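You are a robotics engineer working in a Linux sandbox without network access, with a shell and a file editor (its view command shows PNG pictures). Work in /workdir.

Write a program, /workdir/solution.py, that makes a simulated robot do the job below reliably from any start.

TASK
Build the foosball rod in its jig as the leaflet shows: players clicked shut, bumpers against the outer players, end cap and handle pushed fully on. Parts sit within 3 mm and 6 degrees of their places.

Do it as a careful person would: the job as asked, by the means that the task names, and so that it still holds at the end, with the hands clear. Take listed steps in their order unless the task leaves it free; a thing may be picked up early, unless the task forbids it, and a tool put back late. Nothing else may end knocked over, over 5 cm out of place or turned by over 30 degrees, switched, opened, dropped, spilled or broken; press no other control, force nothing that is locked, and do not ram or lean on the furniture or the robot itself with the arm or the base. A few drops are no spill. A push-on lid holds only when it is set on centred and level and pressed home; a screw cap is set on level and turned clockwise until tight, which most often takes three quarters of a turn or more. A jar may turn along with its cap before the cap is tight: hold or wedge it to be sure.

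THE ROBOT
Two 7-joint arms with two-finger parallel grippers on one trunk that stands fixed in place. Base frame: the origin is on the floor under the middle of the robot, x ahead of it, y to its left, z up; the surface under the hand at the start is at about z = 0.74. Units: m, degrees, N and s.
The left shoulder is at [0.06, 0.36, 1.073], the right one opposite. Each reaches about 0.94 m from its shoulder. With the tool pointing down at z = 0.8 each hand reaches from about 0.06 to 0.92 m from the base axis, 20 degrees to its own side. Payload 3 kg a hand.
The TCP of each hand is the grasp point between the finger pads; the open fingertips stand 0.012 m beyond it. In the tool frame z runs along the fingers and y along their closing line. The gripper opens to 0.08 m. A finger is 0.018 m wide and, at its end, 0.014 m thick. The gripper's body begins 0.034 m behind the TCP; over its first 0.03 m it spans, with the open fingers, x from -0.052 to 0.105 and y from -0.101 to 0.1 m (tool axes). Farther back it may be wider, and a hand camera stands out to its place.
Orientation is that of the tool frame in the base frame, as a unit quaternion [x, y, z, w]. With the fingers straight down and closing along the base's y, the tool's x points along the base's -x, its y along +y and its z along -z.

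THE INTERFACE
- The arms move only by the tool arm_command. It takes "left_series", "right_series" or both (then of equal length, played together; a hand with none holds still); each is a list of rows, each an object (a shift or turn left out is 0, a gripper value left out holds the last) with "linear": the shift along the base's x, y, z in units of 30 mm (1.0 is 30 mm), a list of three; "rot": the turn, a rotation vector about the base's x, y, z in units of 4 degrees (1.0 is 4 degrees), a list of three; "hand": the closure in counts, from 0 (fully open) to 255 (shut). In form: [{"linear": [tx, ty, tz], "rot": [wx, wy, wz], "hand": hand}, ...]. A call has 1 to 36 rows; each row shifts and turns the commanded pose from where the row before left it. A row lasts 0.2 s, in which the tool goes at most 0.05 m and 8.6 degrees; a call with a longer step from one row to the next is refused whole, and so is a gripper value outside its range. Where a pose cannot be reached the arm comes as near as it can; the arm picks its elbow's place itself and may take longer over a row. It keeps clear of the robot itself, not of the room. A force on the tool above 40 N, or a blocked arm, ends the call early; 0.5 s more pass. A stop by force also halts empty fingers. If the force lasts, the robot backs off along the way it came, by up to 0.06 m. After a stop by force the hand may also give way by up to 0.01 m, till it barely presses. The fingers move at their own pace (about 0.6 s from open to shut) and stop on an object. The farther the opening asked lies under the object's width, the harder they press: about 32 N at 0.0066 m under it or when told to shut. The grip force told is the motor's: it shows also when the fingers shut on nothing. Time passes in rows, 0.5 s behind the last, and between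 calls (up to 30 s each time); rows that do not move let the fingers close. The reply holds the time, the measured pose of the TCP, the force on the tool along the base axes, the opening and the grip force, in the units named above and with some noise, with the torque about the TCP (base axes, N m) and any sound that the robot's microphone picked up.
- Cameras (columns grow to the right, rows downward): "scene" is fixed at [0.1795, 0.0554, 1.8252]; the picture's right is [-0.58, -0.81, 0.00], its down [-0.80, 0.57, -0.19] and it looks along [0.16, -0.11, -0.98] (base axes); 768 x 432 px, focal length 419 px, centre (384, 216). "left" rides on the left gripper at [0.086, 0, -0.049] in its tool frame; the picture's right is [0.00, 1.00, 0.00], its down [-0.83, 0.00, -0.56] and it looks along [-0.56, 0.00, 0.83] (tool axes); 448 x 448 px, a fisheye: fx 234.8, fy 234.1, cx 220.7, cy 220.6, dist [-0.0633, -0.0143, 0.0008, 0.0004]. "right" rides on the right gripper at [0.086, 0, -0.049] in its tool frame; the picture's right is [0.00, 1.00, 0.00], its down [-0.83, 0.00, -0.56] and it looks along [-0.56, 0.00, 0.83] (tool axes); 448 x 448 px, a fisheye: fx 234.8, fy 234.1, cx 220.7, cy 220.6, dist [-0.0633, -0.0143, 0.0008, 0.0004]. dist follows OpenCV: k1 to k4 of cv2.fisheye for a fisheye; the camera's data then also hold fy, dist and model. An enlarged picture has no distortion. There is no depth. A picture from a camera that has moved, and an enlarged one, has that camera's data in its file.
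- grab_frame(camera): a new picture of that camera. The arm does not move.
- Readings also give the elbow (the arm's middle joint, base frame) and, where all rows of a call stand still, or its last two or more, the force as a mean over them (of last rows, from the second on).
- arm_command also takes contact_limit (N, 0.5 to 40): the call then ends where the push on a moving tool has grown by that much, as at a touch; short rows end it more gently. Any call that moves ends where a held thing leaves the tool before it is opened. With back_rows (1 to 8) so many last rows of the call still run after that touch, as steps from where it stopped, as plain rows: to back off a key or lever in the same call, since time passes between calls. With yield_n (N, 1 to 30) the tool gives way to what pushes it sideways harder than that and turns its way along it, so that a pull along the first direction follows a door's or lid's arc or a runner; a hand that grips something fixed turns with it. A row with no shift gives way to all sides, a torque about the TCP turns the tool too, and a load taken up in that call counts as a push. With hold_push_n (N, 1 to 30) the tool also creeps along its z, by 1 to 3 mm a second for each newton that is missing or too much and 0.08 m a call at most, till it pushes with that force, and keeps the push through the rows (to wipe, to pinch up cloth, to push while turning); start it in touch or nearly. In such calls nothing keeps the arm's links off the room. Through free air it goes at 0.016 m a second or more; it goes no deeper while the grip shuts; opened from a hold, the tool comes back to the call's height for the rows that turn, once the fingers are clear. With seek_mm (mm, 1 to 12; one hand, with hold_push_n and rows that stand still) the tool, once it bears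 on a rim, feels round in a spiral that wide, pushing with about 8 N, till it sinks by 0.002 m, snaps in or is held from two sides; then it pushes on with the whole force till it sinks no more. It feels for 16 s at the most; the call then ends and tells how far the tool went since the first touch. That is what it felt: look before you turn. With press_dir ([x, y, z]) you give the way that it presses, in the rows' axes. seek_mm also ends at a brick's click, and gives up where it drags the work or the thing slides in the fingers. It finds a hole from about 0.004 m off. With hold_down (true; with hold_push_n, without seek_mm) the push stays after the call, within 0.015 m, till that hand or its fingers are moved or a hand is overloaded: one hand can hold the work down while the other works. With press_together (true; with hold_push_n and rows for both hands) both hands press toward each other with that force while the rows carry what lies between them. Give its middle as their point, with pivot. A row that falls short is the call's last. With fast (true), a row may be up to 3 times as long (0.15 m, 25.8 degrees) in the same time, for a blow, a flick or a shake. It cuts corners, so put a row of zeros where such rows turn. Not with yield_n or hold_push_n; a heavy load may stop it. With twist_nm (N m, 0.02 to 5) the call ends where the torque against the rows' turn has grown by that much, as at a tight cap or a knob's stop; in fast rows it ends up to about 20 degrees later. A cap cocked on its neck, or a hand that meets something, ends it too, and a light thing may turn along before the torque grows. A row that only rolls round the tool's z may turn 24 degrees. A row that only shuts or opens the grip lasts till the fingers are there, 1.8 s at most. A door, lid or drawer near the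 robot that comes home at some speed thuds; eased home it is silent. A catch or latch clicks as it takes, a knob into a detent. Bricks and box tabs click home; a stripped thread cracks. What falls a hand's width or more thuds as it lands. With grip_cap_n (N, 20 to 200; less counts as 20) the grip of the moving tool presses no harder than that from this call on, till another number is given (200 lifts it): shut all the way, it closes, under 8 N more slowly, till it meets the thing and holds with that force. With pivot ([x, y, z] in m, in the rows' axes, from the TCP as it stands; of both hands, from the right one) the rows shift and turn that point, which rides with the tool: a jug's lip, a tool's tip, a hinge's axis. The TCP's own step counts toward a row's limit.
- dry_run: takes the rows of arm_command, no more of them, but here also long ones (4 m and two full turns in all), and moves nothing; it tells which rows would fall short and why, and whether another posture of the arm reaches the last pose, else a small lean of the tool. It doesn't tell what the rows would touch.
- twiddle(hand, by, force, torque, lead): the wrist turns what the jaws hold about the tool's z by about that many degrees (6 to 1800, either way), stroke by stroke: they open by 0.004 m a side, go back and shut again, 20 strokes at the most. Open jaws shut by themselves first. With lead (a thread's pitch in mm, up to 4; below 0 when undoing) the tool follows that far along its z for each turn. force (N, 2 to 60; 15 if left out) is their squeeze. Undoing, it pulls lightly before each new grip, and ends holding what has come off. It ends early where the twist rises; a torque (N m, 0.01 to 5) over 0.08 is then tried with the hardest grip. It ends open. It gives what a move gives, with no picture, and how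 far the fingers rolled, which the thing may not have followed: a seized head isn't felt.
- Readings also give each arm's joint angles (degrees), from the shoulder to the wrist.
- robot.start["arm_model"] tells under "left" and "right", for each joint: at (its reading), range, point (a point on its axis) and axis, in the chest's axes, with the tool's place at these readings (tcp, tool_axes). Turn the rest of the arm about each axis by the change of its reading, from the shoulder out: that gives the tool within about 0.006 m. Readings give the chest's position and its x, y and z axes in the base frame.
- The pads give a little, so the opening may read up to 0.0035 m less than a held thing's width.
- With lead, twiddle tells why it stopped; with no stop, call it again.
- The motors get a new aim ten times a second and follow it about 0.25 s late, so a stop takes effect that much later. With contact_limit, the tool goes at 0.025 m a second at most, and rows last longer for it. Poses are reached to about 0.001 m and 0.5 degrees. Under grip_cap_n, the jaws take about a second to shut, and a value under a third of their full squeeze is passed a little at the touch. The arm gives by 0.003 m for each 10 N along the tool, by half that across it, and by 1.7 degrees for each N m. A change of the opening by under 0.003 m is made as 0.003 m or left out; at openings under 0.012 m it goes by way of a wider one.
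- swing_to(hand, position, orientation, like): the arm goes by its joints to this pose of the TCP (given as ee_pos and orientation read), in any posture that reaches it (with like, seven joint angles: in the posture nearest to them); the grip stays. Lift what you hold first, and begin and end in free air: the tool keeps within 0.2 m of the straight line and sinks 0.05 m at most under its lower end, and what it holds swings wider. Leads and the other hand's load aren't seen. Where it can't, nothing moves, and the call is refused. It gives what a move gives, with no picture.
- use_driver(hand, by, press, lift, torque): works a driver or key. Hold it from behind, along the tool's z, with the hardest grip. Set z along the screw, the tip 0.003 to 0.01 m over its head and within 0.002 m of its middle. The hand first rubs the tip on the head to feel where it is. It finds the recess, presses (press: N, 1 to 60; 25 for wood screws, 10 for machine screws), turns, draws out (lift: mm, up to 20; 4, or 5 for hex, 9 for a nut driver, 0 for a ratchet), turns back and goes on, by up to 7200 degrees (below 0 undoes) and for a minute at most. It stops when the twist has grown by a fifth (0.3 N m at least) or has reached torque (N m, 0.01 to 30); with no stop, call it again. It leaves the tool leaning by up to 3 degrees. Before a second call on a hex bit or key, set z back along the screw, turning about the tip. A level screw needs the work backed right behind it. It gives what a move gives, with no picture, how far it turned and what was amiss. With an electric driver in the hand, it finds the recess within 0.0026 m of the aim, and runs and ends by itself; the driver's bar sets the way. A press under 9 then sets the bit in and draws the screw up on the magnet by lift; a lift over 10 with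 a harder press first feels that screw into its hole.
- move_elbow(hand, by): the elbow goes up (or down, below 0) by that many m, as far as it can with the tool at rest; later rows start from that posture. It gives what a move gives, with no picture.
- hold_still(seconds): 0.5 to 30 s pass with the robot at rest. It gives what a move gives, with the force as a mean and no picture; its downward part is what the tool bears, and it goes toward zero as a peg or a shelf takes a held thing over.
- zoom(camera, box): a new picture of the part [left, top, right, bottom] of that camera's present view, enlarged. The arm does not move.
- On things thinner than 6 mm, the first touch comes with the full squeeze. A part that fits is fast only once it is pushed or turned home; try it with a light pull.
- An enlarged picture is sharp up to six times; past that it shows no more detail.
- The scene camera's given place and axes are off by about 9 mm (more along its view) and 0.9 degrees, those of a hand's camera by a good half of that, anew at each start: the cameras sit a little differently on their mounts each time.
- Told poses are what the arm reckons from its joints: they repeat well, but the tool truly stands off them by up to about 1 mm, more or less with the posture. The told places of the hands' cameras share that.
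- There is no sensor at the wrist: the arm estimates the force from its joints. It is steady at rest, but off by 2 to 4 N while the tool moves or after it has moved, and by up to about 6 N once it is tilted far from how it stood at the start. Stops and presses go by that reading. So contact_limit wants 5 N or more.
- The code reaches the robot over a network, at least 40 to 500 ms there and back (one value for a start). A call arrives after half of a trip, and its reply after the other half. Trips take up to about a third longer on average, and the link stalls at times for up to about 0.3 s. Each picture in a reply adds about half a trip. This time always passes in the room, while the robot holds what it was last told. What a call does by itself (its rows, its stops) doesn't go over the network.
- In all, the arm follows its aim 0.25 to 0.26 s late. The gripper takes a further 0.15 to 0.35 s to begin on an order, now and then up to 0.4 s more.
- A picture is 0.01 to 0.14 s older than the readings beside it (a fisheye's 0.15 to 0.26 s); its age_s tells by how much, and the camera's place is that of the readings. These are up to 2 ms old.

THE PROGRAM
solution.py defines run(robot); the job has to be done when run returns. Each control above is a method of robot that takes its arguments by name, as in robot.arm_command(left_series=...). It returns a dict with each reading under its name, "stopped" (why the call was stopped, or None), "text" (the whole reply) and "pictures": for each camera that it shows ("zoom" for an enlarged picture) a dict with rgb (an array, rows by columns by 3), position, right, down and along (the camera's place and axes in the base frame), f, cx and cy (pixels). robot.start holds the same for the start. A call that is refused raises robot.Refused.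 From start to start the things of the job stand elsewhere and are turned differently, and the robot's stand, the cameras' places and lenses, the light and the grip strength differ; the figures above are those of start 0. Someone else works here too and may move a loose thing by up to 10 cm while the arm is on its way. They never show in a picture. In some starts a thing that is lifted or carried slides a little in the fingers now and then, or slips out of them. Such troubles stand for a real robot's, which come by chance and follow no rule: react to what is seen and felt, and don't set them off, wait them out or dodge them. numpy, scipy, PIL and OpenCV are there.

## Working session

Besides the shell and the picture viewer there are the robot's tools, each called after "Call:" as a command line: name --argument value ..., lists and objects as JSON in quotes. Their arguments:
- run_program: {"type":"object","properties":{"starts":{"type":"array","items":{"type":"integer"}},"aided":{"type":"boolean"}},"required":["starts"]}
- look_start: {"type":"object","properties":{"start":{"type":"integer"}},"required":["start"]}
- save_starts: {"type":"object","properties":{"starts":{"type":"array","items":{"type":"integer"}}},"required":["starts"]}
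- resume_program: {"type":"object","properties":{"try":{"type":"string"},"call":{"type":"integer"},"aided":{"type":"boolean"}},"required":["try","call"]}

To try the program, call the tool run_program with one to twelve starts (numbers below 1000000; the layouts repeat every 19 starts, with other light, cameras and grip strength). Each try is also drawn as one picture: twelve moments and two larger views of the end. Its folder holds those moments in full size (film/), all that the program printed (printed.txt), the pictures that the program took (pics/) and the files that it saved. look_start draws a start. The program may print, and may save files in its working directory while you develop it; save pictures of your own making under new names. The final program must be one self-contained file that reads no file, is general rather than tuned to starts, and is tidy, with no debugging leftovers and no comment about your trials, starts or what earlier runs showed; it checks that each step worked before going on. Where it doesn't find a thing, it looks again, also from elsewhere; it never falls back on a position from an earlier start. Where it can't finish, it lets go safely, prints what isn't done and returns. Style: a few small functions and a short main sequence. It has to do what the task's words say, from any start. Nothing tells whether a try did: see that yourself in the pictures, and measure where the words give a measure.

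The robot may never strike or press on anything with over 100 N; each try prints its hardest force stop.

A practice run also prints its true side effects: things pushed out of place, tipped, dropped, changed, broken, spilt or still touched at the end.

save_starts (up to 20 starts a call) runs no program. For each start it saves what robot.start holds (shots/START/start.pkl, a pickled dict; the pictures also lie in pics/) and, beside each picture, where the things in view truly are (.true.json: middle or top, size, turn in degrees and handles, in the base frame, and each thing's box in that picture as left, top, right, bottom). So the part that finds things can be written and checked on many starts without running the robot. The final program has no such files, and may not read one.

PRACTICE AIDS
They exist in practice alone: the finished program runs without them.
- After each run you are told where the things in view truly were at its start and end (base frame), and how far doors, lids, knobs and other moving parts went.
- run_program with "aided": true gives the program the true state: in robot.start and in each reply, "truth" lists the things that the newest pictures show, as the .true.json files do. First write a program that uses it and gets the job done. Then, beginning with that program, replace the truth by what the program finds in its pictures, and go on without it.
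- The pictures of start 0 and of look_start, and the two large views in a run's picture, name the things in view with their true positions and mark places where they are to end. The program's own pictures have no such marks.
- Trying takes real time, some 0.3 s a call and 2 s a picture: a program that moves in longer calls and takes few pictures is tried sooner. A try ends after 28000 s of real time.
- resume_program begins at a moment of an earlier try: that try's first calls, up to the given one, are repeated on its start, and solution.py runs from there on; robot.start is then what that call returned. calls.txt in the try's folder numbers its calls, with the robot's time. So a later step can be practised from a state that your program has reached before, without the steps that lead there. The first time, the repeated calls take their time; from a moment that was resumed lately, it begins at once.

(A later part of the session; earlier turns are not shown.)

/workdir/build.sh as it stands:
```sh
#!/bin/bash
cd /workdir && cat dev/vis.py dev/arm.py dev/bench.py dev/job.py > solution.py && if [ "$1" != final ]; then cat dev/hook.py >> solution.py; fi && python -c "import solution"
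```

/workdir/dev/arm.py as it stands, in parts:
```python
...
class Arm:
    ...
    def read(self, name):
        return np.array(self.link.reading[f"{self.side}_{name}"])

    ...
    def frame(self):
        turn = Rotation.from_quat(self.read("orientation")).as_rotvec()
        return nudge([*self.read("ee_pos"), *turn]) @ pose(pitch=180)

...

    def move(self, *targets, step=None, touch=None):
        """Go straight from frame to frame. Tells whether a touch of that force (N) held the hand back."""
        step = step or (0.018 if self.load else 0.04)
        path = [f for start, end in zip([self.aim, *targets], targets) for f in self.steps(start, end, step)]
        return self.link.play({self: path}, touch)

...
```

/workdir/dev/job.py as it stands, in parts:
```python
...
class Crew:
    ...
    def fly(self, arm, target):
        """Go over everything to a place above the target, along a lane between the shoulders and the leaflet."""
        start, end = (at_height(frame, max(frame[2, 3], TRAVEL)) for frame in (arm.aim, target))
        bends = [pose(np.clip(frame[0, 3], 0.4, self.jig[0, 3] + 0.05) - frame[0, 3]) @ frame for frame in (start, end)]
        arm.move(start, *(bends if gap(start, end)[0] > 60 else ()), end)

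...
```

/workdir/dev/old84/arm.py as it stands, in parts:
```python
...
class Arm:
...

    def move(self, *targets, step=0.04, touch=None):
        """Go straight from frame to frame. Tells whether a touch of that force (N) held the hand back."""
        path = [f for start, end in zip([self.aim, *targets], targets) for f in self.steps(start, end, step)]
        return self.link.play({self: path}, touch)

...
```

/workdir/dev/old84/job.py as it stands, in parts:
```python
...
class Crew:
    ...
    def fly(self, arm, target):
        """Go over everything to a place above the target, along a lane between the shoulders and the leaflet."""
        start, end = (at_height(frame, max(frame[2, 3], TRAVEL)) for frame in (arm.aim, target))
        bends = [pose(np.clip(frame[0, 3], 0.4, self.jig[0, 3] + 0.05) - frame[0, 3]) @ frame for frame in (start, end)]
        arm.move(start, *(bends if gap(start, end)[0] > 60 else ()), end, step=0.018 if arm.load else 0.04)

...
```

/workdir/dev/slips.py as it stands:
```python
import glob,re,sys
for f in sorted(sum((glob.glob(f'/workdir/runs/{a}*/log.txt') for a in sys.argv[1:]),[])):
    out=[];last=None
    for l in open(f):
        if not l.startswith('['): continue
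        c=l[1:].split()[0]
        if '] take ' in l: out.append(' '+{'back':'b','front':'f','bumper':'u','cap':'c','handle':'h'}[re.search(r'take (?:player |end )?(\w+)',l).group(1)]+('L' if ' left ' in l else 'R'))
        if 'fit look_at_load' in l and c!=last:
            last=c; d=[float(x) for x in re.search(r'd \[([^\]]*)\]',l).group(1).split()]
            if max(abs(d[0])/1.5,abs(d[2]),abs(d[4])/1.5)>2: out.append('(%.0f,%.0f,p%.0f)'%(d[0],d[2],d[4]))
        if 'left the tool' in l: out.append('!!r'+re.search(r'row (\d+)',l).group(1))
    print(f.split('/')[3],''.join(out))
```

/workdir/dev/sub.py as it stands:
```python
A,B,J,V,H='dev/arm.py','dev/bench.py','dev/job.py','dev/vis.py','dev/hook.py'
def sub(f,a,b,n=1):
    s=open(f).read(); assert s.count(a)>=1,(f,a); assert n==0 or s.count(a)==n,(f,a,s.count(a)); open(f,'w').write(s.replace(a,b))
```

```bash
cd /workdir && python dev/slips.py 086; for r in 120 121 1009; do echo == $r; grep -E "take |left the tool|heard|examine" runs/086_start$r/log.txt | cut -c1-170 | head -34; done
```

```text
086_start1006  bR bL bL hR cL uL uR fR fL fR fR uL uR cL hR
086_start1009  bR bR bL!!r5 bL bL!!r7 bR hR cL uR fR fR fR(-0,-2,p-4) fR uL uR cL hR
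086_start120  bL!!r4 bR bL bL!!r4 bL!!r5 bR!!r4 bL!!r4 bR bL(2,-2,p-5) bL bL hR cL uL uR fR fR fR fR fR uL uR uR cL hR
086_start121  bR!!r9 bL(1,-1,p-5) bL(0,-0,p-5) bL!!r4 bR hR fR fR fL fR fR fR fR uL uR cL hR
== 120
[49 100s] take player back [-154.2  -47.5    0.  -134.6    0.     0. ] left grip [2.5 0. ] open 46 slide [0. 0. 0.]
[54 114s]   fit take player back d [0.  0.1 0.  0.1 0.  0. ] share 0.64 err [0.3 0.  0. ] yaw -0.3 tilt 0
[62 125s]   note [] stopped in row 4 (left hand): the held thing left the tool; the commanded pose is now the measured one
[79 159s] examine player back [-154.3  -47.2    0.  -135.4    0.     0. ] 4 views
[79 159s] take player back [-32.4 263.1   0.   54.    0.    0. ] right grip [2.5 0. ] open 46 slide [0. 0. 0.]
[85 177s]   fit take player back d [-0.2  0.2  0.   0.2  0.   0. ] share 0.74 err [0.5 0.6 0. ] yaw 0.2 tilt 0
[101 202s] take player back [-165.9  -51.7    0.  -146.8    0.     0. ] left grip [-57.   0.] open 38 slide [0. 0. 0.]
[107 217s]   fit take player back d [ 0.6  0.1  0.  -0.1  0.   0. ] share 0.62 err [0.8 0.8 0. ] yaw -0.9 tilt 0
[122 238s] take player back [-138.9  -59.1    0.   -89.1    0.     0. ] left grip [2.5 0. ] open 46 slide [0. 0. 0.]
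[127 245s]   fit take player back d [-0.  -0.2  0.  -0.1  0.   0. ] share 0.60 err [0.6 1.2 0. ] yaw -0.2 tilt 0
[133 254s]   note [] stopped in row 4 (left hand): the held thing left the tool; the commanded pose is now the measured one
[151 289s] examine player back [-139.2  -59.     0.   -89.2    0.     0. ] 4 views
[151 289s] take player back [-134.3  -76.9    0.   -72.     0.     0. ] left grip [2.5 0. ] open 46 slide [0. 0. 0.]
[156 299s]   fit take player back d [-0.1  0.5  0.  -0.2  0.   0. ] share 0.64 err [1.3 0.9 0. ] yaw -0.1 tilt 0
[163 309s]   note [] stopped in row 5 (left hand): the held thing left the tool; the commanded pose is now the measured one
[179 343s] examine player back [-75.6 -76.    0.  -72.4   0.    0. ] 4 views
[179 343s] take player back [-104.9  -75.1    0.   -74.3    0.     0. ] right grip [-57. 180.] open 31 slide [0. 0. 0.]
[188 369s]   fit take player back d [-0.3 -0.1  0.  -0.   0.   0. ] share 0.79 err [-0.8  0.4  0. ] yaw -0.2 tilt 0
[194 377s]   note [] stopped in row 4 (right hand): the held thing left the tool; the commanded pose is now the measured one
[211 413s] examine player back [-106.4  -75.6    0.   -74.     0.     0. ] 4 views
[211 413s] take player back [-111.2  -61.5    0.   -65.5    0.     0. ] left grip [-57.   0.] open 38 slide [0. 0. 0.]
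[216 424s]   fit take player back d [-0.5  0.7  0.  -0.2  0.   0. ] share 0.64 err [0.9 1.5 0. ] yaw -0.7 tilt 0
[221 432s]   note [] stopped in row 4 (left hand): the held thing left the tool; the commanded pose is now the measured one
[237 465s] examine player back [-110.7  -60.     0.   -65.8    0.     0. ] 4 views
[237 465s] take player back [-108.9  -68.3    0.   -65.9    0.     0. ] right grip [-57. 180.] open 38 slide [0. 0. 0.]
[246 492s]   fit take player back d [-0.2 -0.2  0.   0.1  0.   0. ] share 0.82 err [-0.4  0.7  0. ] yaw 0.3 tilt 0
[261 516s] take player back [-140.2   99.3    0.   -89.9    0.     0. ] left grip [2.5 0. ] open 46 slide [0. 0. 0.]
[269 538s]   fit take player back d [-0.2 -0.4  0.  -0.1  0.   0. ] share 0.64 err [0.3 0.8 0. ] yaw -0.1 tilt 0
[287 564s] take player back [-44.2 431.2   0.   96.9   0.    0. ] left grip [  2.5 180. ] open 46 slide [0. 0. 0.]
[295 582s]   fit take player back d [ 0.3 -0.1  0.  -0.2  0.   0. ] share 0.73 err [0.2 0.4 0. ] yaw -0.3 tilt 0
[307 604s] take player back [ 19.9 461.1   0.  -89.7   0.    0. ] left grip [2.5 0. ] open 46 slide [0. 0. 0.]
[315 622s]   fit take player back d [ 0.1  0.2  0.  -0.1  0.   0. ] share 0.71 err [0.2 0.4 0. ] yaw 0.1 tilt 0
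[334 650s] take handle [  35.3 -392.8   20.   101.9    0.     0. ] right grip [0. 0.] open 46 slide [0. 0. 0.]
[341 665s]   fit take handle d [ 0.8 -0.4  0.  -0.9  0.   0. ] share 0.47 err [-0.1  0.6 -0. ] yaw -1.6 tilt 90
== 121
[43 82s] take player back [-68.7 302.4   0.  125.    0.    0. ] right grip [2.5 0. ] open 46 slide [0. 0. 0.]
[49 98s]   fit take player back d [ 0.2  0.4  0.  -0.2  0.   0. ] share 0.43 err [-0.5 -0.4  0. ] yaw 0.1 tilt 0
[56 109s]   note [] stopped in row 9 (right hand): the held thing left the tool; the commanded pose is now the measured one
[71 136s] examine player back [-52.9 191.5   0.   93.5   0.    0. ] 4 views
[71 136s] take player back [-116.2  254.9    0.    67.3    0.     0. ] left grip [2.5 0. ] open 46 slide [0. 0. 0.]
[76 145s]   fit take player back d [-0.1  0.3  0.   0.2  0.   0. ] share 0.70 err [-0.3  0.2  0. ] yaw 0.4 tilt 0
[92 170s] take player back [ -6.5 493.5   0.   81.9   0.    0. ] left grip [2.5 0. ] open 46 slide [0. 0. 0.]
[97 179s]   fit take player back d [0.1 0.2 0.  0.1 0.  0. ] share 0.70 err [-0.3  0.7  0. ] yaw -0.2 tilt 0
[114 206s] take player back [-176.3  293.4    0.  -124.2    0.     0. ] left grip [2.5 0. ] open 46 slide [0. 0. 0.]
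[122 225s]   fit take player back d [ 0.6  0.4  0.  -0.1  0.   0. ] share 0.66 err [0.3 0.2 0. ] yaw -0.5 tilt 0
[130 236s]   note [] stopped in row 4 (left hand): the held thing left the tool; the commanded pose is now the measured one
[148 270s] examine player back [-175.6  292.6    0.  -124.5    0.     0. ] 4 views
[148 270s] take player back [-193.6  279.4    0.  -149.7    0.     0. ] right grip [2.5 0. ] open 46 slide [0. 0. 0.]
[153 278s]   fit take player back d [ 0.7  0.5  0.  -0.   0.   0. ] share 0.72 err [-0.1 -0.5  0. ] yaw 0.3 tilt 0
[171 306s] take handle [  58.9 -328.1   20.    83.2    0.     0. ] right grip [0. 0.] open 46 slide [0. 0. 0.]
[176 314s]   fit take handle d [ 0.2  0.3  0.  -0.2  0.   0. ] share 0.54 err [ 0.3 -0.5 -0. ] yaw -1.6 tilt 90
[191 336s] take player front [ -45.1 -322.9    0.    81.3    0.     0. ] right grip [18.  0.] open 46 slide [0. 0. 0.]
[196 344s]   fit take player front d [-0.  0.  0.  0.  0.  0.] share 0.00 err [-47.1 -34.9   0.5] yaw 0.3 tilt 0
[214 377s] examine player front [   2.4 -287.     0.    81.1    0.     0. ] 4 views
[214 377s] take player front [-114.  -192.4    0.   110.9    0.     0. ] right grip [-57.   0.] open 38 slide [0. 0. 0.]
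[219 388s]   fit take player front d [-0.4  0.7  0.  -0.   0.   0. ] share 0.45 err [0.  0.2 0.5] yaw -0.1 tilt 0
[238 421s] examine player front [-114.  -192.4    0.   110.9    0.     0. ] 4 views
[238 421s] take player front [   2.4 -287.     0.    80.8    0.     0. ] left grip [ 18. 180.] open 46 slide [0. 0. 0.]
[244 440s]   fit take player front d [ 0.2 -0.2  0.  -0.1  0.   0. ] share 0.81 err [0.7 0.9 0.5] yaw -0.2 tilt 0
[265 475s] examine handle [-173.  -301.    15.    91.2    0.     0. ] 4 views
[276 501s] examine player front [-113.9 -192.2    0.   110.9    0.     0. ] 4 views
[276 501s] take player front [-113.2 -191.8    0.   110.7    0.     0. ] right grip [-57. 180.] open 38 slide [0. 0. 0.]
[281 516s]   fit take player front d [ 0.1 -0.1  0.  -0.   0.   0. ] share 0.86 err [0.7 0.3 0.5] yaw -0.2 tilt 0
[318 579s] take player front [ -79.9 -299.2    0.    -0.6    0.     0. ] right grip [18.  0.] open 46 slide [0. 0. 0.]
[324 591s]   fit take player front d [-1.2 -0.3  0.   0.2  0.   0. ] share 0.77 err [-0.7  0.4  0.5] yaw 0.4 tilt 0
[341 620s]   note ['heard: snap'] None
[342 621s] take player front [  19.4 -479.4    0.    90.2    0.     0. ] right grip [18.  0.] open 46 slide [0. 0. 0.]
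[347 629s]   fit take player front d [0.3 0.4 0.  0.  0.  0. ] share 0.72 err [0.5 0.7 0.5] yaw 0.0 tilt 0
[366 660s]   note ['heard: snap'] stopped in row 12 (right hand): the force on the tool changed by as much as was asked; the commanded pose now lies on the row's line, as
== 1009
[44 94s] take player back [-134.3  189.6    0.   133.1    0.     0. ] right grip [2.5 0. ] open 46 slide [0. 0. 0.]
[50 111s]   fit take player back d [-0.4  0.2  0.   0.1  0.   0. ] share 0.62 err [0.9 0.8 0. ] yaw 0.1 tilt 0
[66 140s] take player back [-95.6 301.3   0.    7.9   0.    0. ] right grip [2.5 0. ] open 46 slide [0. 0. 0.]
[71 149s]   fit take player back d [0.5 0.3 0.  0.  0.  0. ] share 0.72 err [1.7 1.  0. ] yaw -0.1 tilt 0
[86 175s] take player back [-98.7 400.7   0.  119.6   0.    0. ] left grip [  2.5 180. ] open 46 slide [0. 0. 0.]
[93 190s]   fit take player back d [-0.3 -0.3  0.  -0.1  0.   0. ] share 0.79 err [ 1.5 -0.2  0. ] yaw -0.6 tilt 0
[100 203s]   note [] stopped in row 5 (left hand): the held thing left the tool; the commanded pose is now the measured one
[116 236s] examine player back [-94.2 395.1   0.   90.7   0.    0. ] 4 views
[116 236s] take player back [-106.4  397.1    0.   100.7    0.     0. ] left grip [  2.5 180. ] open 46 slide [0. 0. 0.]
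[124 257s]   fit take player back d [-0.5  0.   0.  -0.   0.   0. ] share 0.79 err [ 1.2 -0.5  0. ] yaw -0.5 tilt 0
[139 284s] take player back [-79.  380.4   0.    0.1   0.    0. ] left grip [2.5 0. ] open 46 slide [0. 0. 0.]
[147 305s]   fit take player back d [ 0.4  0.2  0.  -0.   0.   0. ] share 0.74 err [1.1 0.6 0. ] yaw -0.0 tilt 0
[156 321s]   note [] stopped in row 7 (left hand): the held thing left the tool; the commanded pose is now the measured one
[172 352s] examine player back [-44.7 308.    0.   -0.2   0.    0. ] 4 views
[172 352s] take player back [-52.2 341.7   0.   -0.1   0.    0. ] right grip [2.5 0. ] open 46 slide [0. 0. 0.]
[178 370s]   fit take player back d [ 0.4 -0.   0.   0.1  0.   0. ] share 0.78 err [ 0.9 -0.5  0. ] yaw -0.0 tilt 0
[193 395s] take handle [  24.7 -344.5   20.    99.9    0.     0. ] right grip [0. 0.] open 46 slide [0. 0. 0.]
[198 405s]   fit take handle d [ 0.8 -0.2  0.  -1.2  0.   0. ] share 0.52 err [-0.   0.5 -0. ] yaw -1.6 tilt 90
[210 426s] take end cap [ 51.5 356.8  15.5 -87.    0.    0. ] left grip [0. 0.] open 37 slide [0. 0. 0.]
[217 443s]   fit take end cap d [ 0.5  0.   0.  -1.6  0.   0. ] share 0.80 err [ 1.2 -0.9 -0.5] yaw -1.8 tilt 89
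[230 464s] take bumper [   6.8 -243.    17.    99.2    0.     0. ] right grip [-2.  0.] open 40 slide [0. 0. 0.]
[236 480s]   fit take bumper d [ 0.8 -0.   0.  -1.4  0.   0. ] share 0.75 err [ 0.   0.5 -0. ] yaw 0.5 tilt 90
[249 503s] take player front [-131.7 -239.5    0.  -149.3    0.     0. ] right grip [ 18. 180.] open 46 slide [0. 0. 0.]
[257 522s]   fit take player front d [-0.4  0.   0.   0.   0.   0. ] share 0.79 err [0.9 0.2 0.5] yaw -0.4 tilt 0
[302 609s] take player front [ -83.9 -319.1    0.    -1.5    0.     0. ] right grip [18.  0.] open 46 slide [0. 0. 0.]
[308 622s]   fit take player front d [-0.  -0.1  0.   0.1  0.   0. ] share 0.76 err [0.5 0.  0.5] yaw 0.4 tilt 0
[328 660s]   note ['heard: snap'] stopped in row 12 (right hand): the force on the tool changed by as much as was asked; the commanded pose now lies on the row's line, as
[329 661s] take player front [-139.8 -419.1    0.    89.8    0.     0. ] right grip [18.  0.] open 46 slide [0. 0. 0.]
[334 670s]   fit take player front d [ 0.3  0.2  0.  -0.   0.   0. ] share 0.74 err [-0.1  0.5  0.5] yaw -0.3 tilt 0
[353 706s]   note ['heard: snap'] stopped in row 12 (right hand): the force on the tool changed by as much as was asked; the commanded pose now lies on the row's line, as
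[354 707s] take player front [  -1.1 -476.2    0.    84.8    0.     0. ] right grip [18.  0.] open 46 slide [0. 0. 0.]
[359 716s]   fit take player front d [-0.2  0.2  0.   0.   0.   0. ] share 0.75 err [-0.1 -0.4  0.5] yaw -0.5 tilt 0
[383 757s]   note ['heard: snap'] stopped in row 12 (right hand): the force on the tool changed by as much as was asked; the commanded pose now lies on the row's line, as
[384 758s] take bumper [ 58.5 269.6  17.  -82.    0.    0. ] left grip [-2.  0.] open 40 slide [0. 0. 0.]
```

```bash
cd /workdir && cat > /tmp/e2.py <<'EOF'
exec(open('dev/sub.py').read())
sub(A,'''    def move(self, *targets, step=None, touch=None):
        """Go straight from frame to frame. Tells whether a touch of that force (N) held the hand back."""
        step = step or (0.018 if self.load else 0.04)
''', '''    def move(self, *targets, step=0.04, touch=None):
        """Go straight from frame to frame. Tells whether a touch of that force (N) held the hand back."""
''')
sub(J, '''> 60 else ()), end)''', '''> 60 else ()), end, step=0.018 if arm.load else 0.04)''')
EOF
python /tmp/e2.py; diff dev/arm.py dev/old84/arm.py; diff dev/job.py dev/old84/job.py | head -70; for r in 1006 1009 120 121; do echo == $r; grep -E "sink_rod" runs/086_start$r/log.txt | cut -c1-170 | head; done
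```

```text
557,576d556
< def sink_rod(crew, shift):
<     """Look how far the rod is off the grooves, and lower it with a shift (mm) along them. Tells whether it sank in."""
<     rod, bed, holds, misses = crew.bench.rod, crew.jig @ AXIS, {arm: arm.held for arm in crew.arms}, {}
<     for arm, held in holds.items():
<         view = arm.look()
<         seen = refine(ROD, arm.frame @ held, [view], (1, 4, 0, 0, 0, 0.2))[0]
<         misses[arm] = (inv(crew.jig_in(arm, view)) @ seen @ inv(held) - inv(held))[:2, 3]
<     along = misses[crew.right][1] + shift * MM  # the black band shows more plainly than the bare end
<     for arm, (across, _) in misses.items():
<         arm.held = inv(arm.frame) @ rod.frame @ pose(across, along)
<     carry_rod(crew, lifted(bed, 9 * MM), step=3 * MM)
<     carry_rod(crew, lifted(bed, -1 * MM), step=2 * MM, touch=8)
<     if (rod.frame - bed)[2, 3] < 2 * MM:
<         return True
<     carry_rod(crew, lifted(bed, 14 * MM))
<     for arm, held in holds.items():
<         arm.held = held
<     return False
< 
< 
585,586c565,579
<     carry_rod(crew, lifted(bed, 14 * MM))
<     if not any(sink_rod(crew, shift) for shift in (0, 1.5, -1.5, 3, -3, 5, -5)):
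---
>     for shift in (0, 1.5, -1.5, 3, -3):
>         carry_rod(crew, lifted(bed, 14 * MM))
>         misses = []
>         for arm in crew.arms:
>             view = arm.look()
>             seen = refine(ROD, arm.frame @ arm.held, [view], (1, 4, 0, 0, 0, 0.2))[0]
>             misses.append((inv(crew.jig_in(arm, view)) @ seen @ inv(arm.held))[:2, 3] - inv(arm.held)[:2, 3])
>         along = np.mean(misses, axis=0)[1] + shift * MM
>         for arm, miss in zip(crew.arms, misses):
>             arm.held = inv(arm.frame) @ rod.frame @ pose(miss[0], along)
>         carry_rod(crew, lifted(bed, 9 * MM), step=3 * MM)
>         carry_rod(crew, lifted(bed, -1 * MM), step=2 * MM, touch=8)
>         if (rod.frame - bed)[2, 3] < 2 * MM:
>             break
>     else:
== 1006
[238 444s]   fit sink_rod rod d [ 0.3  5.1  0.  -0.2  0.   0. ] share 0.52 err [-0.3  7.6  0.3] yaw 0.0 tilt 90
[239 444s]   fit sink_rod rod d [-0.7 -0.2  0.   0.   0.  -0. ] share 0.83 err [-0.3  1.6 -1.8] yaw 0.0 tilt 90
== 1009
[297 601s]   fit sink_rod rod d [ 1.3  0.2 -0.  -0.   0.  -0. ] share 0.86 err [ 0.4 -0.  -0.5] yaw 0.9 tilt 90
[298 601s]   fit sink_rod rod d [ 0.6 -0.2  0.  -0.2  0.   0. ] share 0.86 err [-0.3  0.5 -0.3] yaw 1.0 tilt 90
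== 120
[483 922s]   fit sink_rod rod d [ 0.2  0.5  0.  -0.   0.   0. ] share 0.91 err [0.5 0.7 1.6] yaw -0.0 tilt 90
[484 922s]   fit sink_rod rod d [-0.7 -0.2  0.  -0.   0.   0. ] share 0.55 err [0.1 0.2 0.8] yaw -0.0 tilt 90
== 121
[313 571s]   fit sink_rod rod d [ 0.5 -3.   0.  -0.1  0.   0. ] share 0.83 err [-0.5 -2.1 -0. ] yaw -0.3 tilt 90
[314 571s]   fit sink_rod rod d [-0.5  0.9  0.   0.   0.  -0. ] share 0.85 err [-0.3  1.5  1.6] yaw 1.1 tilt 90
```

```bash
cd /workdir && ./build.sh && sed -i 's/for shift in (0, 1.5, -1.5, 3, -3, 5, -5))/for shift in ((7, -7) if not crew.setbacks else (5, -5, 3, -3, 1.5, 0)))/' solution.py && grep -n "for shift in ((7" solution.py | cut -c1-150
```

```text
1499:    if not any(sink_rod(crew, shift) for shift in ((7, -7) if not crew.setbacks else (5, -5, 3, -3, 1.5, 0))):
```

Call:
run_program --starts '[1006,122]' --aided true

```text
start 1006: the program ran to its end; ended at 1473 s after 742 calls; force stops 0; side effects: none; picture: runs/087_start1006/film.png
truly, at the start (base frame, m): player back middle [0.442, 0.089, 0.748], turned 52.0 degrees; player back middle [0.59, 0.313, 0.748], turned -47.0 degrees; player back middle [0.783, 0.215, 0.748], turned 153.0 degrees; steel rod middle [0.747, -0.087, 0.768], turned -5.0 degrees; rubber bumper middle [0.564, 0.09, 0.757], turned 65.0 degrees; rubber bumper middle [0.589, -0.394, 0.757], turned 12.0 degrees; end cap middle [0.601, 0.168, 0.756], turned -115.0 degrees; striped player front middle [0.496, -0.323, 0.745], turned 174.0 degrees; striped player front middle [0.494, -0.54, 0.745], turned 139.0 degrees; striped player front middle [0.486, -0.169, 0.745], turned -11.0 degrees; rod handle middle [0.611, -0.494, 0.76], turned 103.0 degrees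; short parts rest middle [0.583, 0.13, 0.744], turned -115.0 degrees; long parts rest middle [0.605, -0.463, 0.744], turned -78.0 degrees; rod rest middle [0.747, -0.087, 0.754], turned -95.0 degrees
truly, at the end (base frame, m): player back middle [0.598, -0.28, 0.778], turned -90.0 degrees; player back middle [0.598, -0.15, 0.778], turned -90.0 degrees; player back middle [0.598, -0.02, 0.778], turned -89.0 degrees; steel rod middle [0.742, -0.316, 0.76], turned -166.0 degrees; rubber bumper middle [0.493, 0.09, 0.752], turned 0.0 degrees; rubber bumper middle [0.487, -0.43, 0.752], turned 0.0 degrees; end cap middle [0.55, 0.231, 0.751], turned 178.0 degrees; striped player front middle [0.496, -0.323, 0.745], turned 174.0 degrees; striped player front middle [0.494, -0.54, 0.745], turned 139.0 degrees; striped player front middle [0.49, 0.197, 0.745], turned 0.0 degrees; rod handle middle [0.689, -0.511, 0.755], turned 0.0 degrees; long parts rest middle [0.604, -0.463, 0.744], turned -78.0 degrees; rod rest middle [0.727, -0.325, 0.754], turned -80.0 degrees; short parts rest middle [0.585, 0.13, 0.744], turned -115.0 degrees
[300] rod: the rod does not lie as expected
[335] rod: the fingers did not shut on the part
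[370] rod: the fingers did not shut on the part
[405] rod: the fingers did not shut on the part
[446] rod: the fingers did not shut on the part
[488] rod: the fingers did not shut on the part
[530] rod: the fingers did not shut on the part
[572] rod: the fingers did not shut on the part
[614] rod: the fingers did not shut on the part
[653] rod: the fingers did not shut on the part
[691] rod: the fingers did not shut on the part
[733] rod: the fingers did not shut on the part
[741] Not done: rod, player front, player front, player front, bumpers, end cap, handle

start 122: the program ran to its end; ended at 931 s after 589 calls; force stops 0; side effects: none; picture: runs/087_start122/film.png
truly, at the start (base frame, m): player back middle [0.266, -0.019, 0.748], turned -121.0 degrees; player back middle [0.391, 0.464, 0.748], turned 87.0 degrees; player back middle [0.272, 0.17, 0.748], turned 173.0 degrees; steel rod middle [0.521, 0.02, 0.768], turned -1.0 degrees; rubber bumper middle [0.347, 0.25, 0.757], turned 77.0 degrees; rubber bumper middle [0.453, -0.228, 0.757], turned 2.0 degrees; end cap middle [0.367, 0.334, 0.756], turned -103.0 degrees; striped player front middle [0.347, -0.239, 0.745], turned 110.0 degrees; striped player front middle [0.554, -0.301, 0.745], turned 177.0 degrees; striped player front middle [0.332, -0.363, 0.745], turned -115.0 degrees; rod handle middle [0.457, -0.331, 0.76], turned 93.0 degrees; long parts rest middle [0.456, -0.298, 0.744], turned -88.0 degrees; short parts rest middle [0.357, 0.294, 0.744], turned -103.0 degrees; leaflet middle [0.698, 0.032, 0.873], turned -94.0 degrees; rod rest middle [0.522, 0.02, 0.754], turned -91.0 degrees; pencil middle [0.85, -0.48, 0.744], turned -62.0 degrees
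truly, at the end (base frame, m): player back middle [0.398, -0.13, 0.778], turned -90.0 degrees; player back middle [0.398, 0.129, 0.778], turned -90.0 degrees; player back middle [0.398, 0.0, 0.778], turned -90.0 degrees; steel rod middle [0.41, 0.001, 0.781], turned 0.0 degrees; rubber bumper middle [0.41, 0.155, 0.78], turned 180.0 degrees; rubber bumper middle [0.41, -0.156, 0.78], turned 0.0 degrees; end cap middle [0.41, 0.337, 0.78], turned 0.0 degrees; striped player front middle [0.398, 0.129, 0.787], turned -90.0 degrees; striped player front middle [0.398, 0.0, 0.787], turned -90.0 degrees; striped player front middle [0.398, -0.13, 0.787], turned -89.0 degrees; rod handle middle [0.41, -0.336, 0.781], turned 1.0 degrees; penetrating oil can middle [0.87, 0.54, 0.821], turned -80.0 degrees; pencil middle [0.85, -0.48, 0.744], turned -62.0 degrees; long parts rest middle [0.457, -0.298, 0.744], turned -88.0 degrees; bag of sugar middle [0.87, 0.9, 0.809], turned -102.0 degrees
[299] rod: the rod does not sink into the backs
[588] The foosball rod is built.
```

View /workdir/runs/087_start1006/film.png

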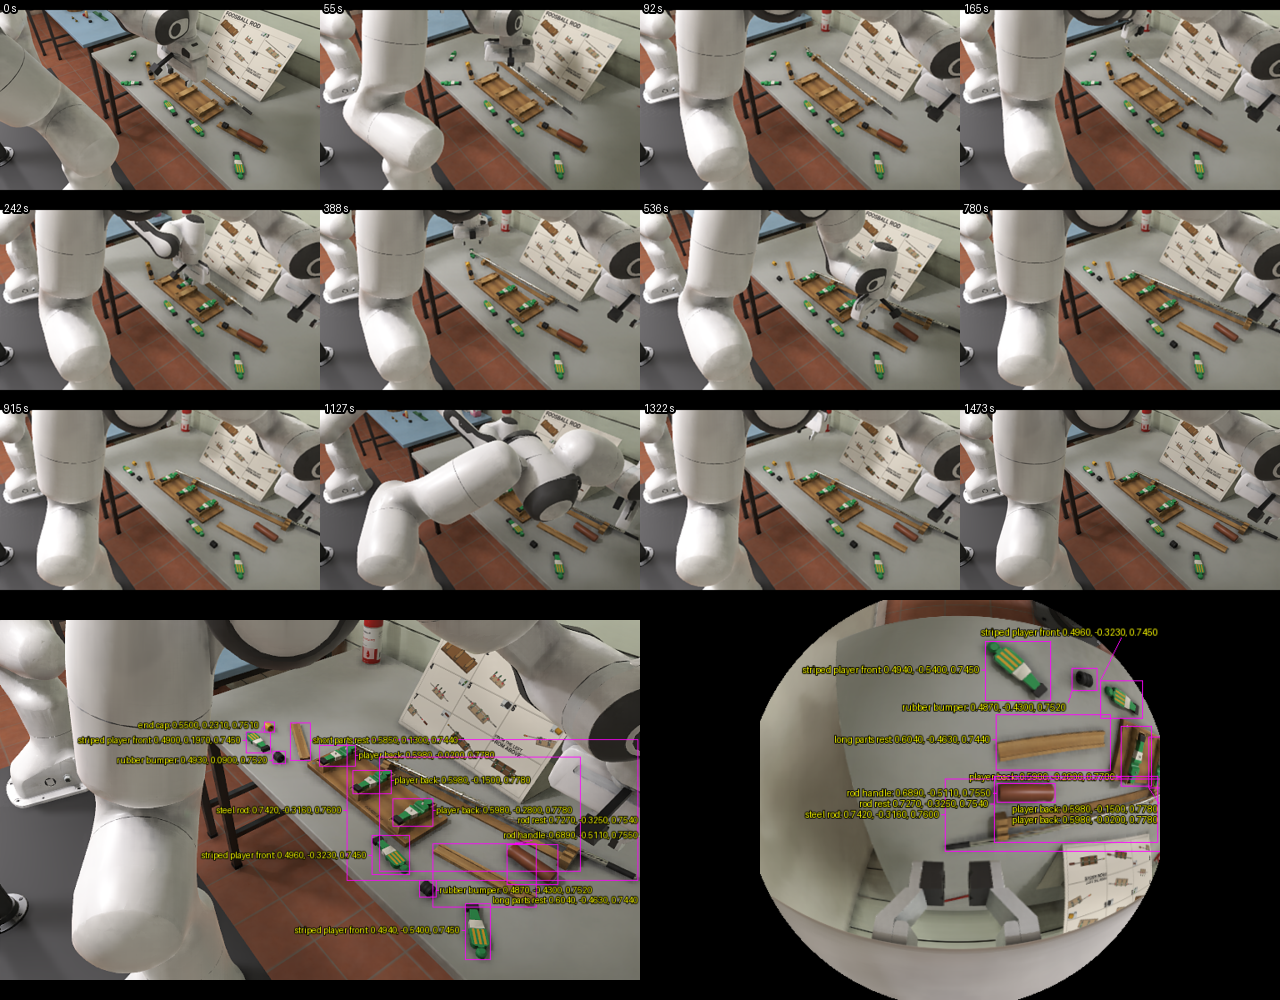

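```bash
cd /workdir && grep -n -E "^\[(2[0-9][0-9]|3[0-7][0-9]) " runs/087_start1006/log.txt | cut -d: -f2- | cut -c1-190 | head -70; grep -E "take |left the" runs/087_start1006/log.txt | grep -v fit | cut -c1-150
```

```text
[203 437s]   fit take handle d [ 0.8  0.1  0.  -0.2  0.   0. ] share 0.49 err [ 0.2  1.3 -0. ] yaw -5.3 tilt 90
[205 441s]   feel 8 False r left [-0.2 -0.1  0.2] F [ 0.5 -1.8  1.1]
[208 446s] lay_down handle [  80.  -360.    15.    89.9    0.     0. ]
[211 452s]   feel 6 False r left [-0.8 -0.3  0.4] F [-0.2 -0.6  2.2]
[215 457s] take end cap [  -8.5  316.9   15.5 -115.3    0.     0. ] left grip [0. 0.] open 37 slide [0. 0. 0.]
[221 471s]   fit take end cap d [-0.3  0.2  0.   0.4  0.   0. ] share 0.67 err [-0.2 -0.4 -0.5] yaw -1.8 tilt 89
[226 478s]   feel 8 False l left [-0.5  0.6  0.6] F [-1.8  0.3  1.1]
[229 482s] lay_down end cap [-60.  380.   10.5 -90.1   0.    0. ]
[232 490s]   feel 6 True l left [ 0.3 -0.5  0.5] F [-1.4 -0.2  1.6]
[237 495s] take bumper [ -46.6  237.4   17.  -115.8    0.     0. ] left grip [-2.  0.] open 40 slide [0. 0. 0.]
[242 504s]   fit take bumper d [-0.1 -0.1  0.  -0.2  0.   0. ] share 0.69 err [ 0.2 -0.6 -0. ] yaw -1.1 tilt 90
[245 509s]   feel 8 False l left [0.  0.2 0.3] F [-1.   0.3  1.3]
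[248 514s] lay_down bumper [-120.   240.    12.   -90.1    0.     0. ]
[251 520s]   feel 6 False l left [-0.1  0.7  0.1] F [-0.6 -0.7  0.6]
[255 526s] take bumper [ -20.5 -245.1   17.    96.1    0.     0. ] right grip [-2.  0.] open 40 slide [0. 0. 0.]
[261 540s]   fit take bumper d [ 0.3  0.1  0.  -1.8  0.   0. ] share 0.84 err [-0.2  1.1 -0. ] yaw 0.3 tilt 90
[263 543s]   feel 8 False r left [0.2 0.5 0. ] F [-0.9 -1.5  0.5]
[266 547s] lay_down bumper [-120.  -280.    12.    89.9    0.     0. ]
[269 555s]   feel 6 False r left [ 0.4  0.6 -0.2] F [0.3 0.1 0.1]
[273 559s] take player front [-121.1   -8.     0.    79.1    0.     0. ] right grip [-57.   0.] open 38 slide [0. 0. 0.]
[278 568s]   fit take player front d [ 0.3 -0.3  0.   0.1  0.   0. ] share 0.73 err [0.6 0.7 0.5] yaw 0.3 tilt 0
[280 572s]   feel 8 False r left [-0.1  0.2 -0. ] F [-0.6  0.1  0.6]
[283 576s] lay_down player front [-120.   360.     0.    89.9    0.     0. ]
[286 586s]   feel 6 False r left [-0.7 -0.1  0.1] F [-0.4 -1.2  0. ]
[290 591s] STEP rod
[292 600s] swing right [-24.  14.  -1. 114.   0.  52. -26.]
[300 613s]   fit grip_rod rod d [1.6 0.7 0.  0.2 0.  0. ] share 0.04 err [ -2.2 234.9   1. ] yaw -25.3 tilt 94
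[300 613s] PRINT rod: the rod does not lie as expected
[300 613s] recover 
[332 674s]   fit grip_rod rod d [ 0.1 -7.5  0.   0.9  0.   0. ] share 0.34 err [-50.3 123.6   1. ] yaw -1.1 tilt 94
[334 679s]   feel 8 False l left [-0.3  0.3 -0.3] F [-0.3  0.9  1. ]
[335 680s] PRINT rod: the fingers did not shut on the part
[335 680s] recover 
[367 741s]   fit grip_rod rod d [ 0.1 -6.9  0.   1.2  0.   0. ] share 0.32 err [-51.7 127.3   1. ] yaw -1.1 tilt 94
[369 746s]   feel 8 False l left [0.2 0.4 0.4] F [-1.3  0.5  0.6]
[370 748s] PRINT rod: the fingers did not shut on the part
[370 748s] recover 
[76 173s] take player back [-176.5  246.     0.   142.1    0.     0. ] right grip [2.5 0. ] open 46 slide [0. 0. 0.]
[98 215s] take player back [-10.3 470.1   0.   43.2   0.    0. ] left grip [2.5 0. ] open 46 slide [0. 0. 0.]
[171 380s] take player back [  81.5  402.6    0.  -117.8    0.     0. ] left grip [2.5 0. ] open 46 slide [0. 0. 0.]
[197 423s] take handle [   2.6 -346.    20.   102.     0.     0. ] right grip [0. 0.] open 46 slide [0. 0. 0.]
[215 457s] take end cap [  -8.5  316.9   15.5 -115.3    0.     0. ] left grip [0. 0.] open 37 slide [0. 0. 0.]
[237 495s] take bumper [ -46.6  237.4   17.  -115.8    0.     0. ] left grip [-2.  0.] open 40 slide [0. 0. 0.]
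[255 526s] take bumper [ -20.5 -245.1   17.    96.1    0.     0. ] right grip [-2.  0.] open 40 slide [0. 0. 0.]
[273 559s] take player front [-121.1   -8.     0.    79.1    0.     0. ] right grip [-57.   0.] open 38 slide [0. 0. 0.]
```

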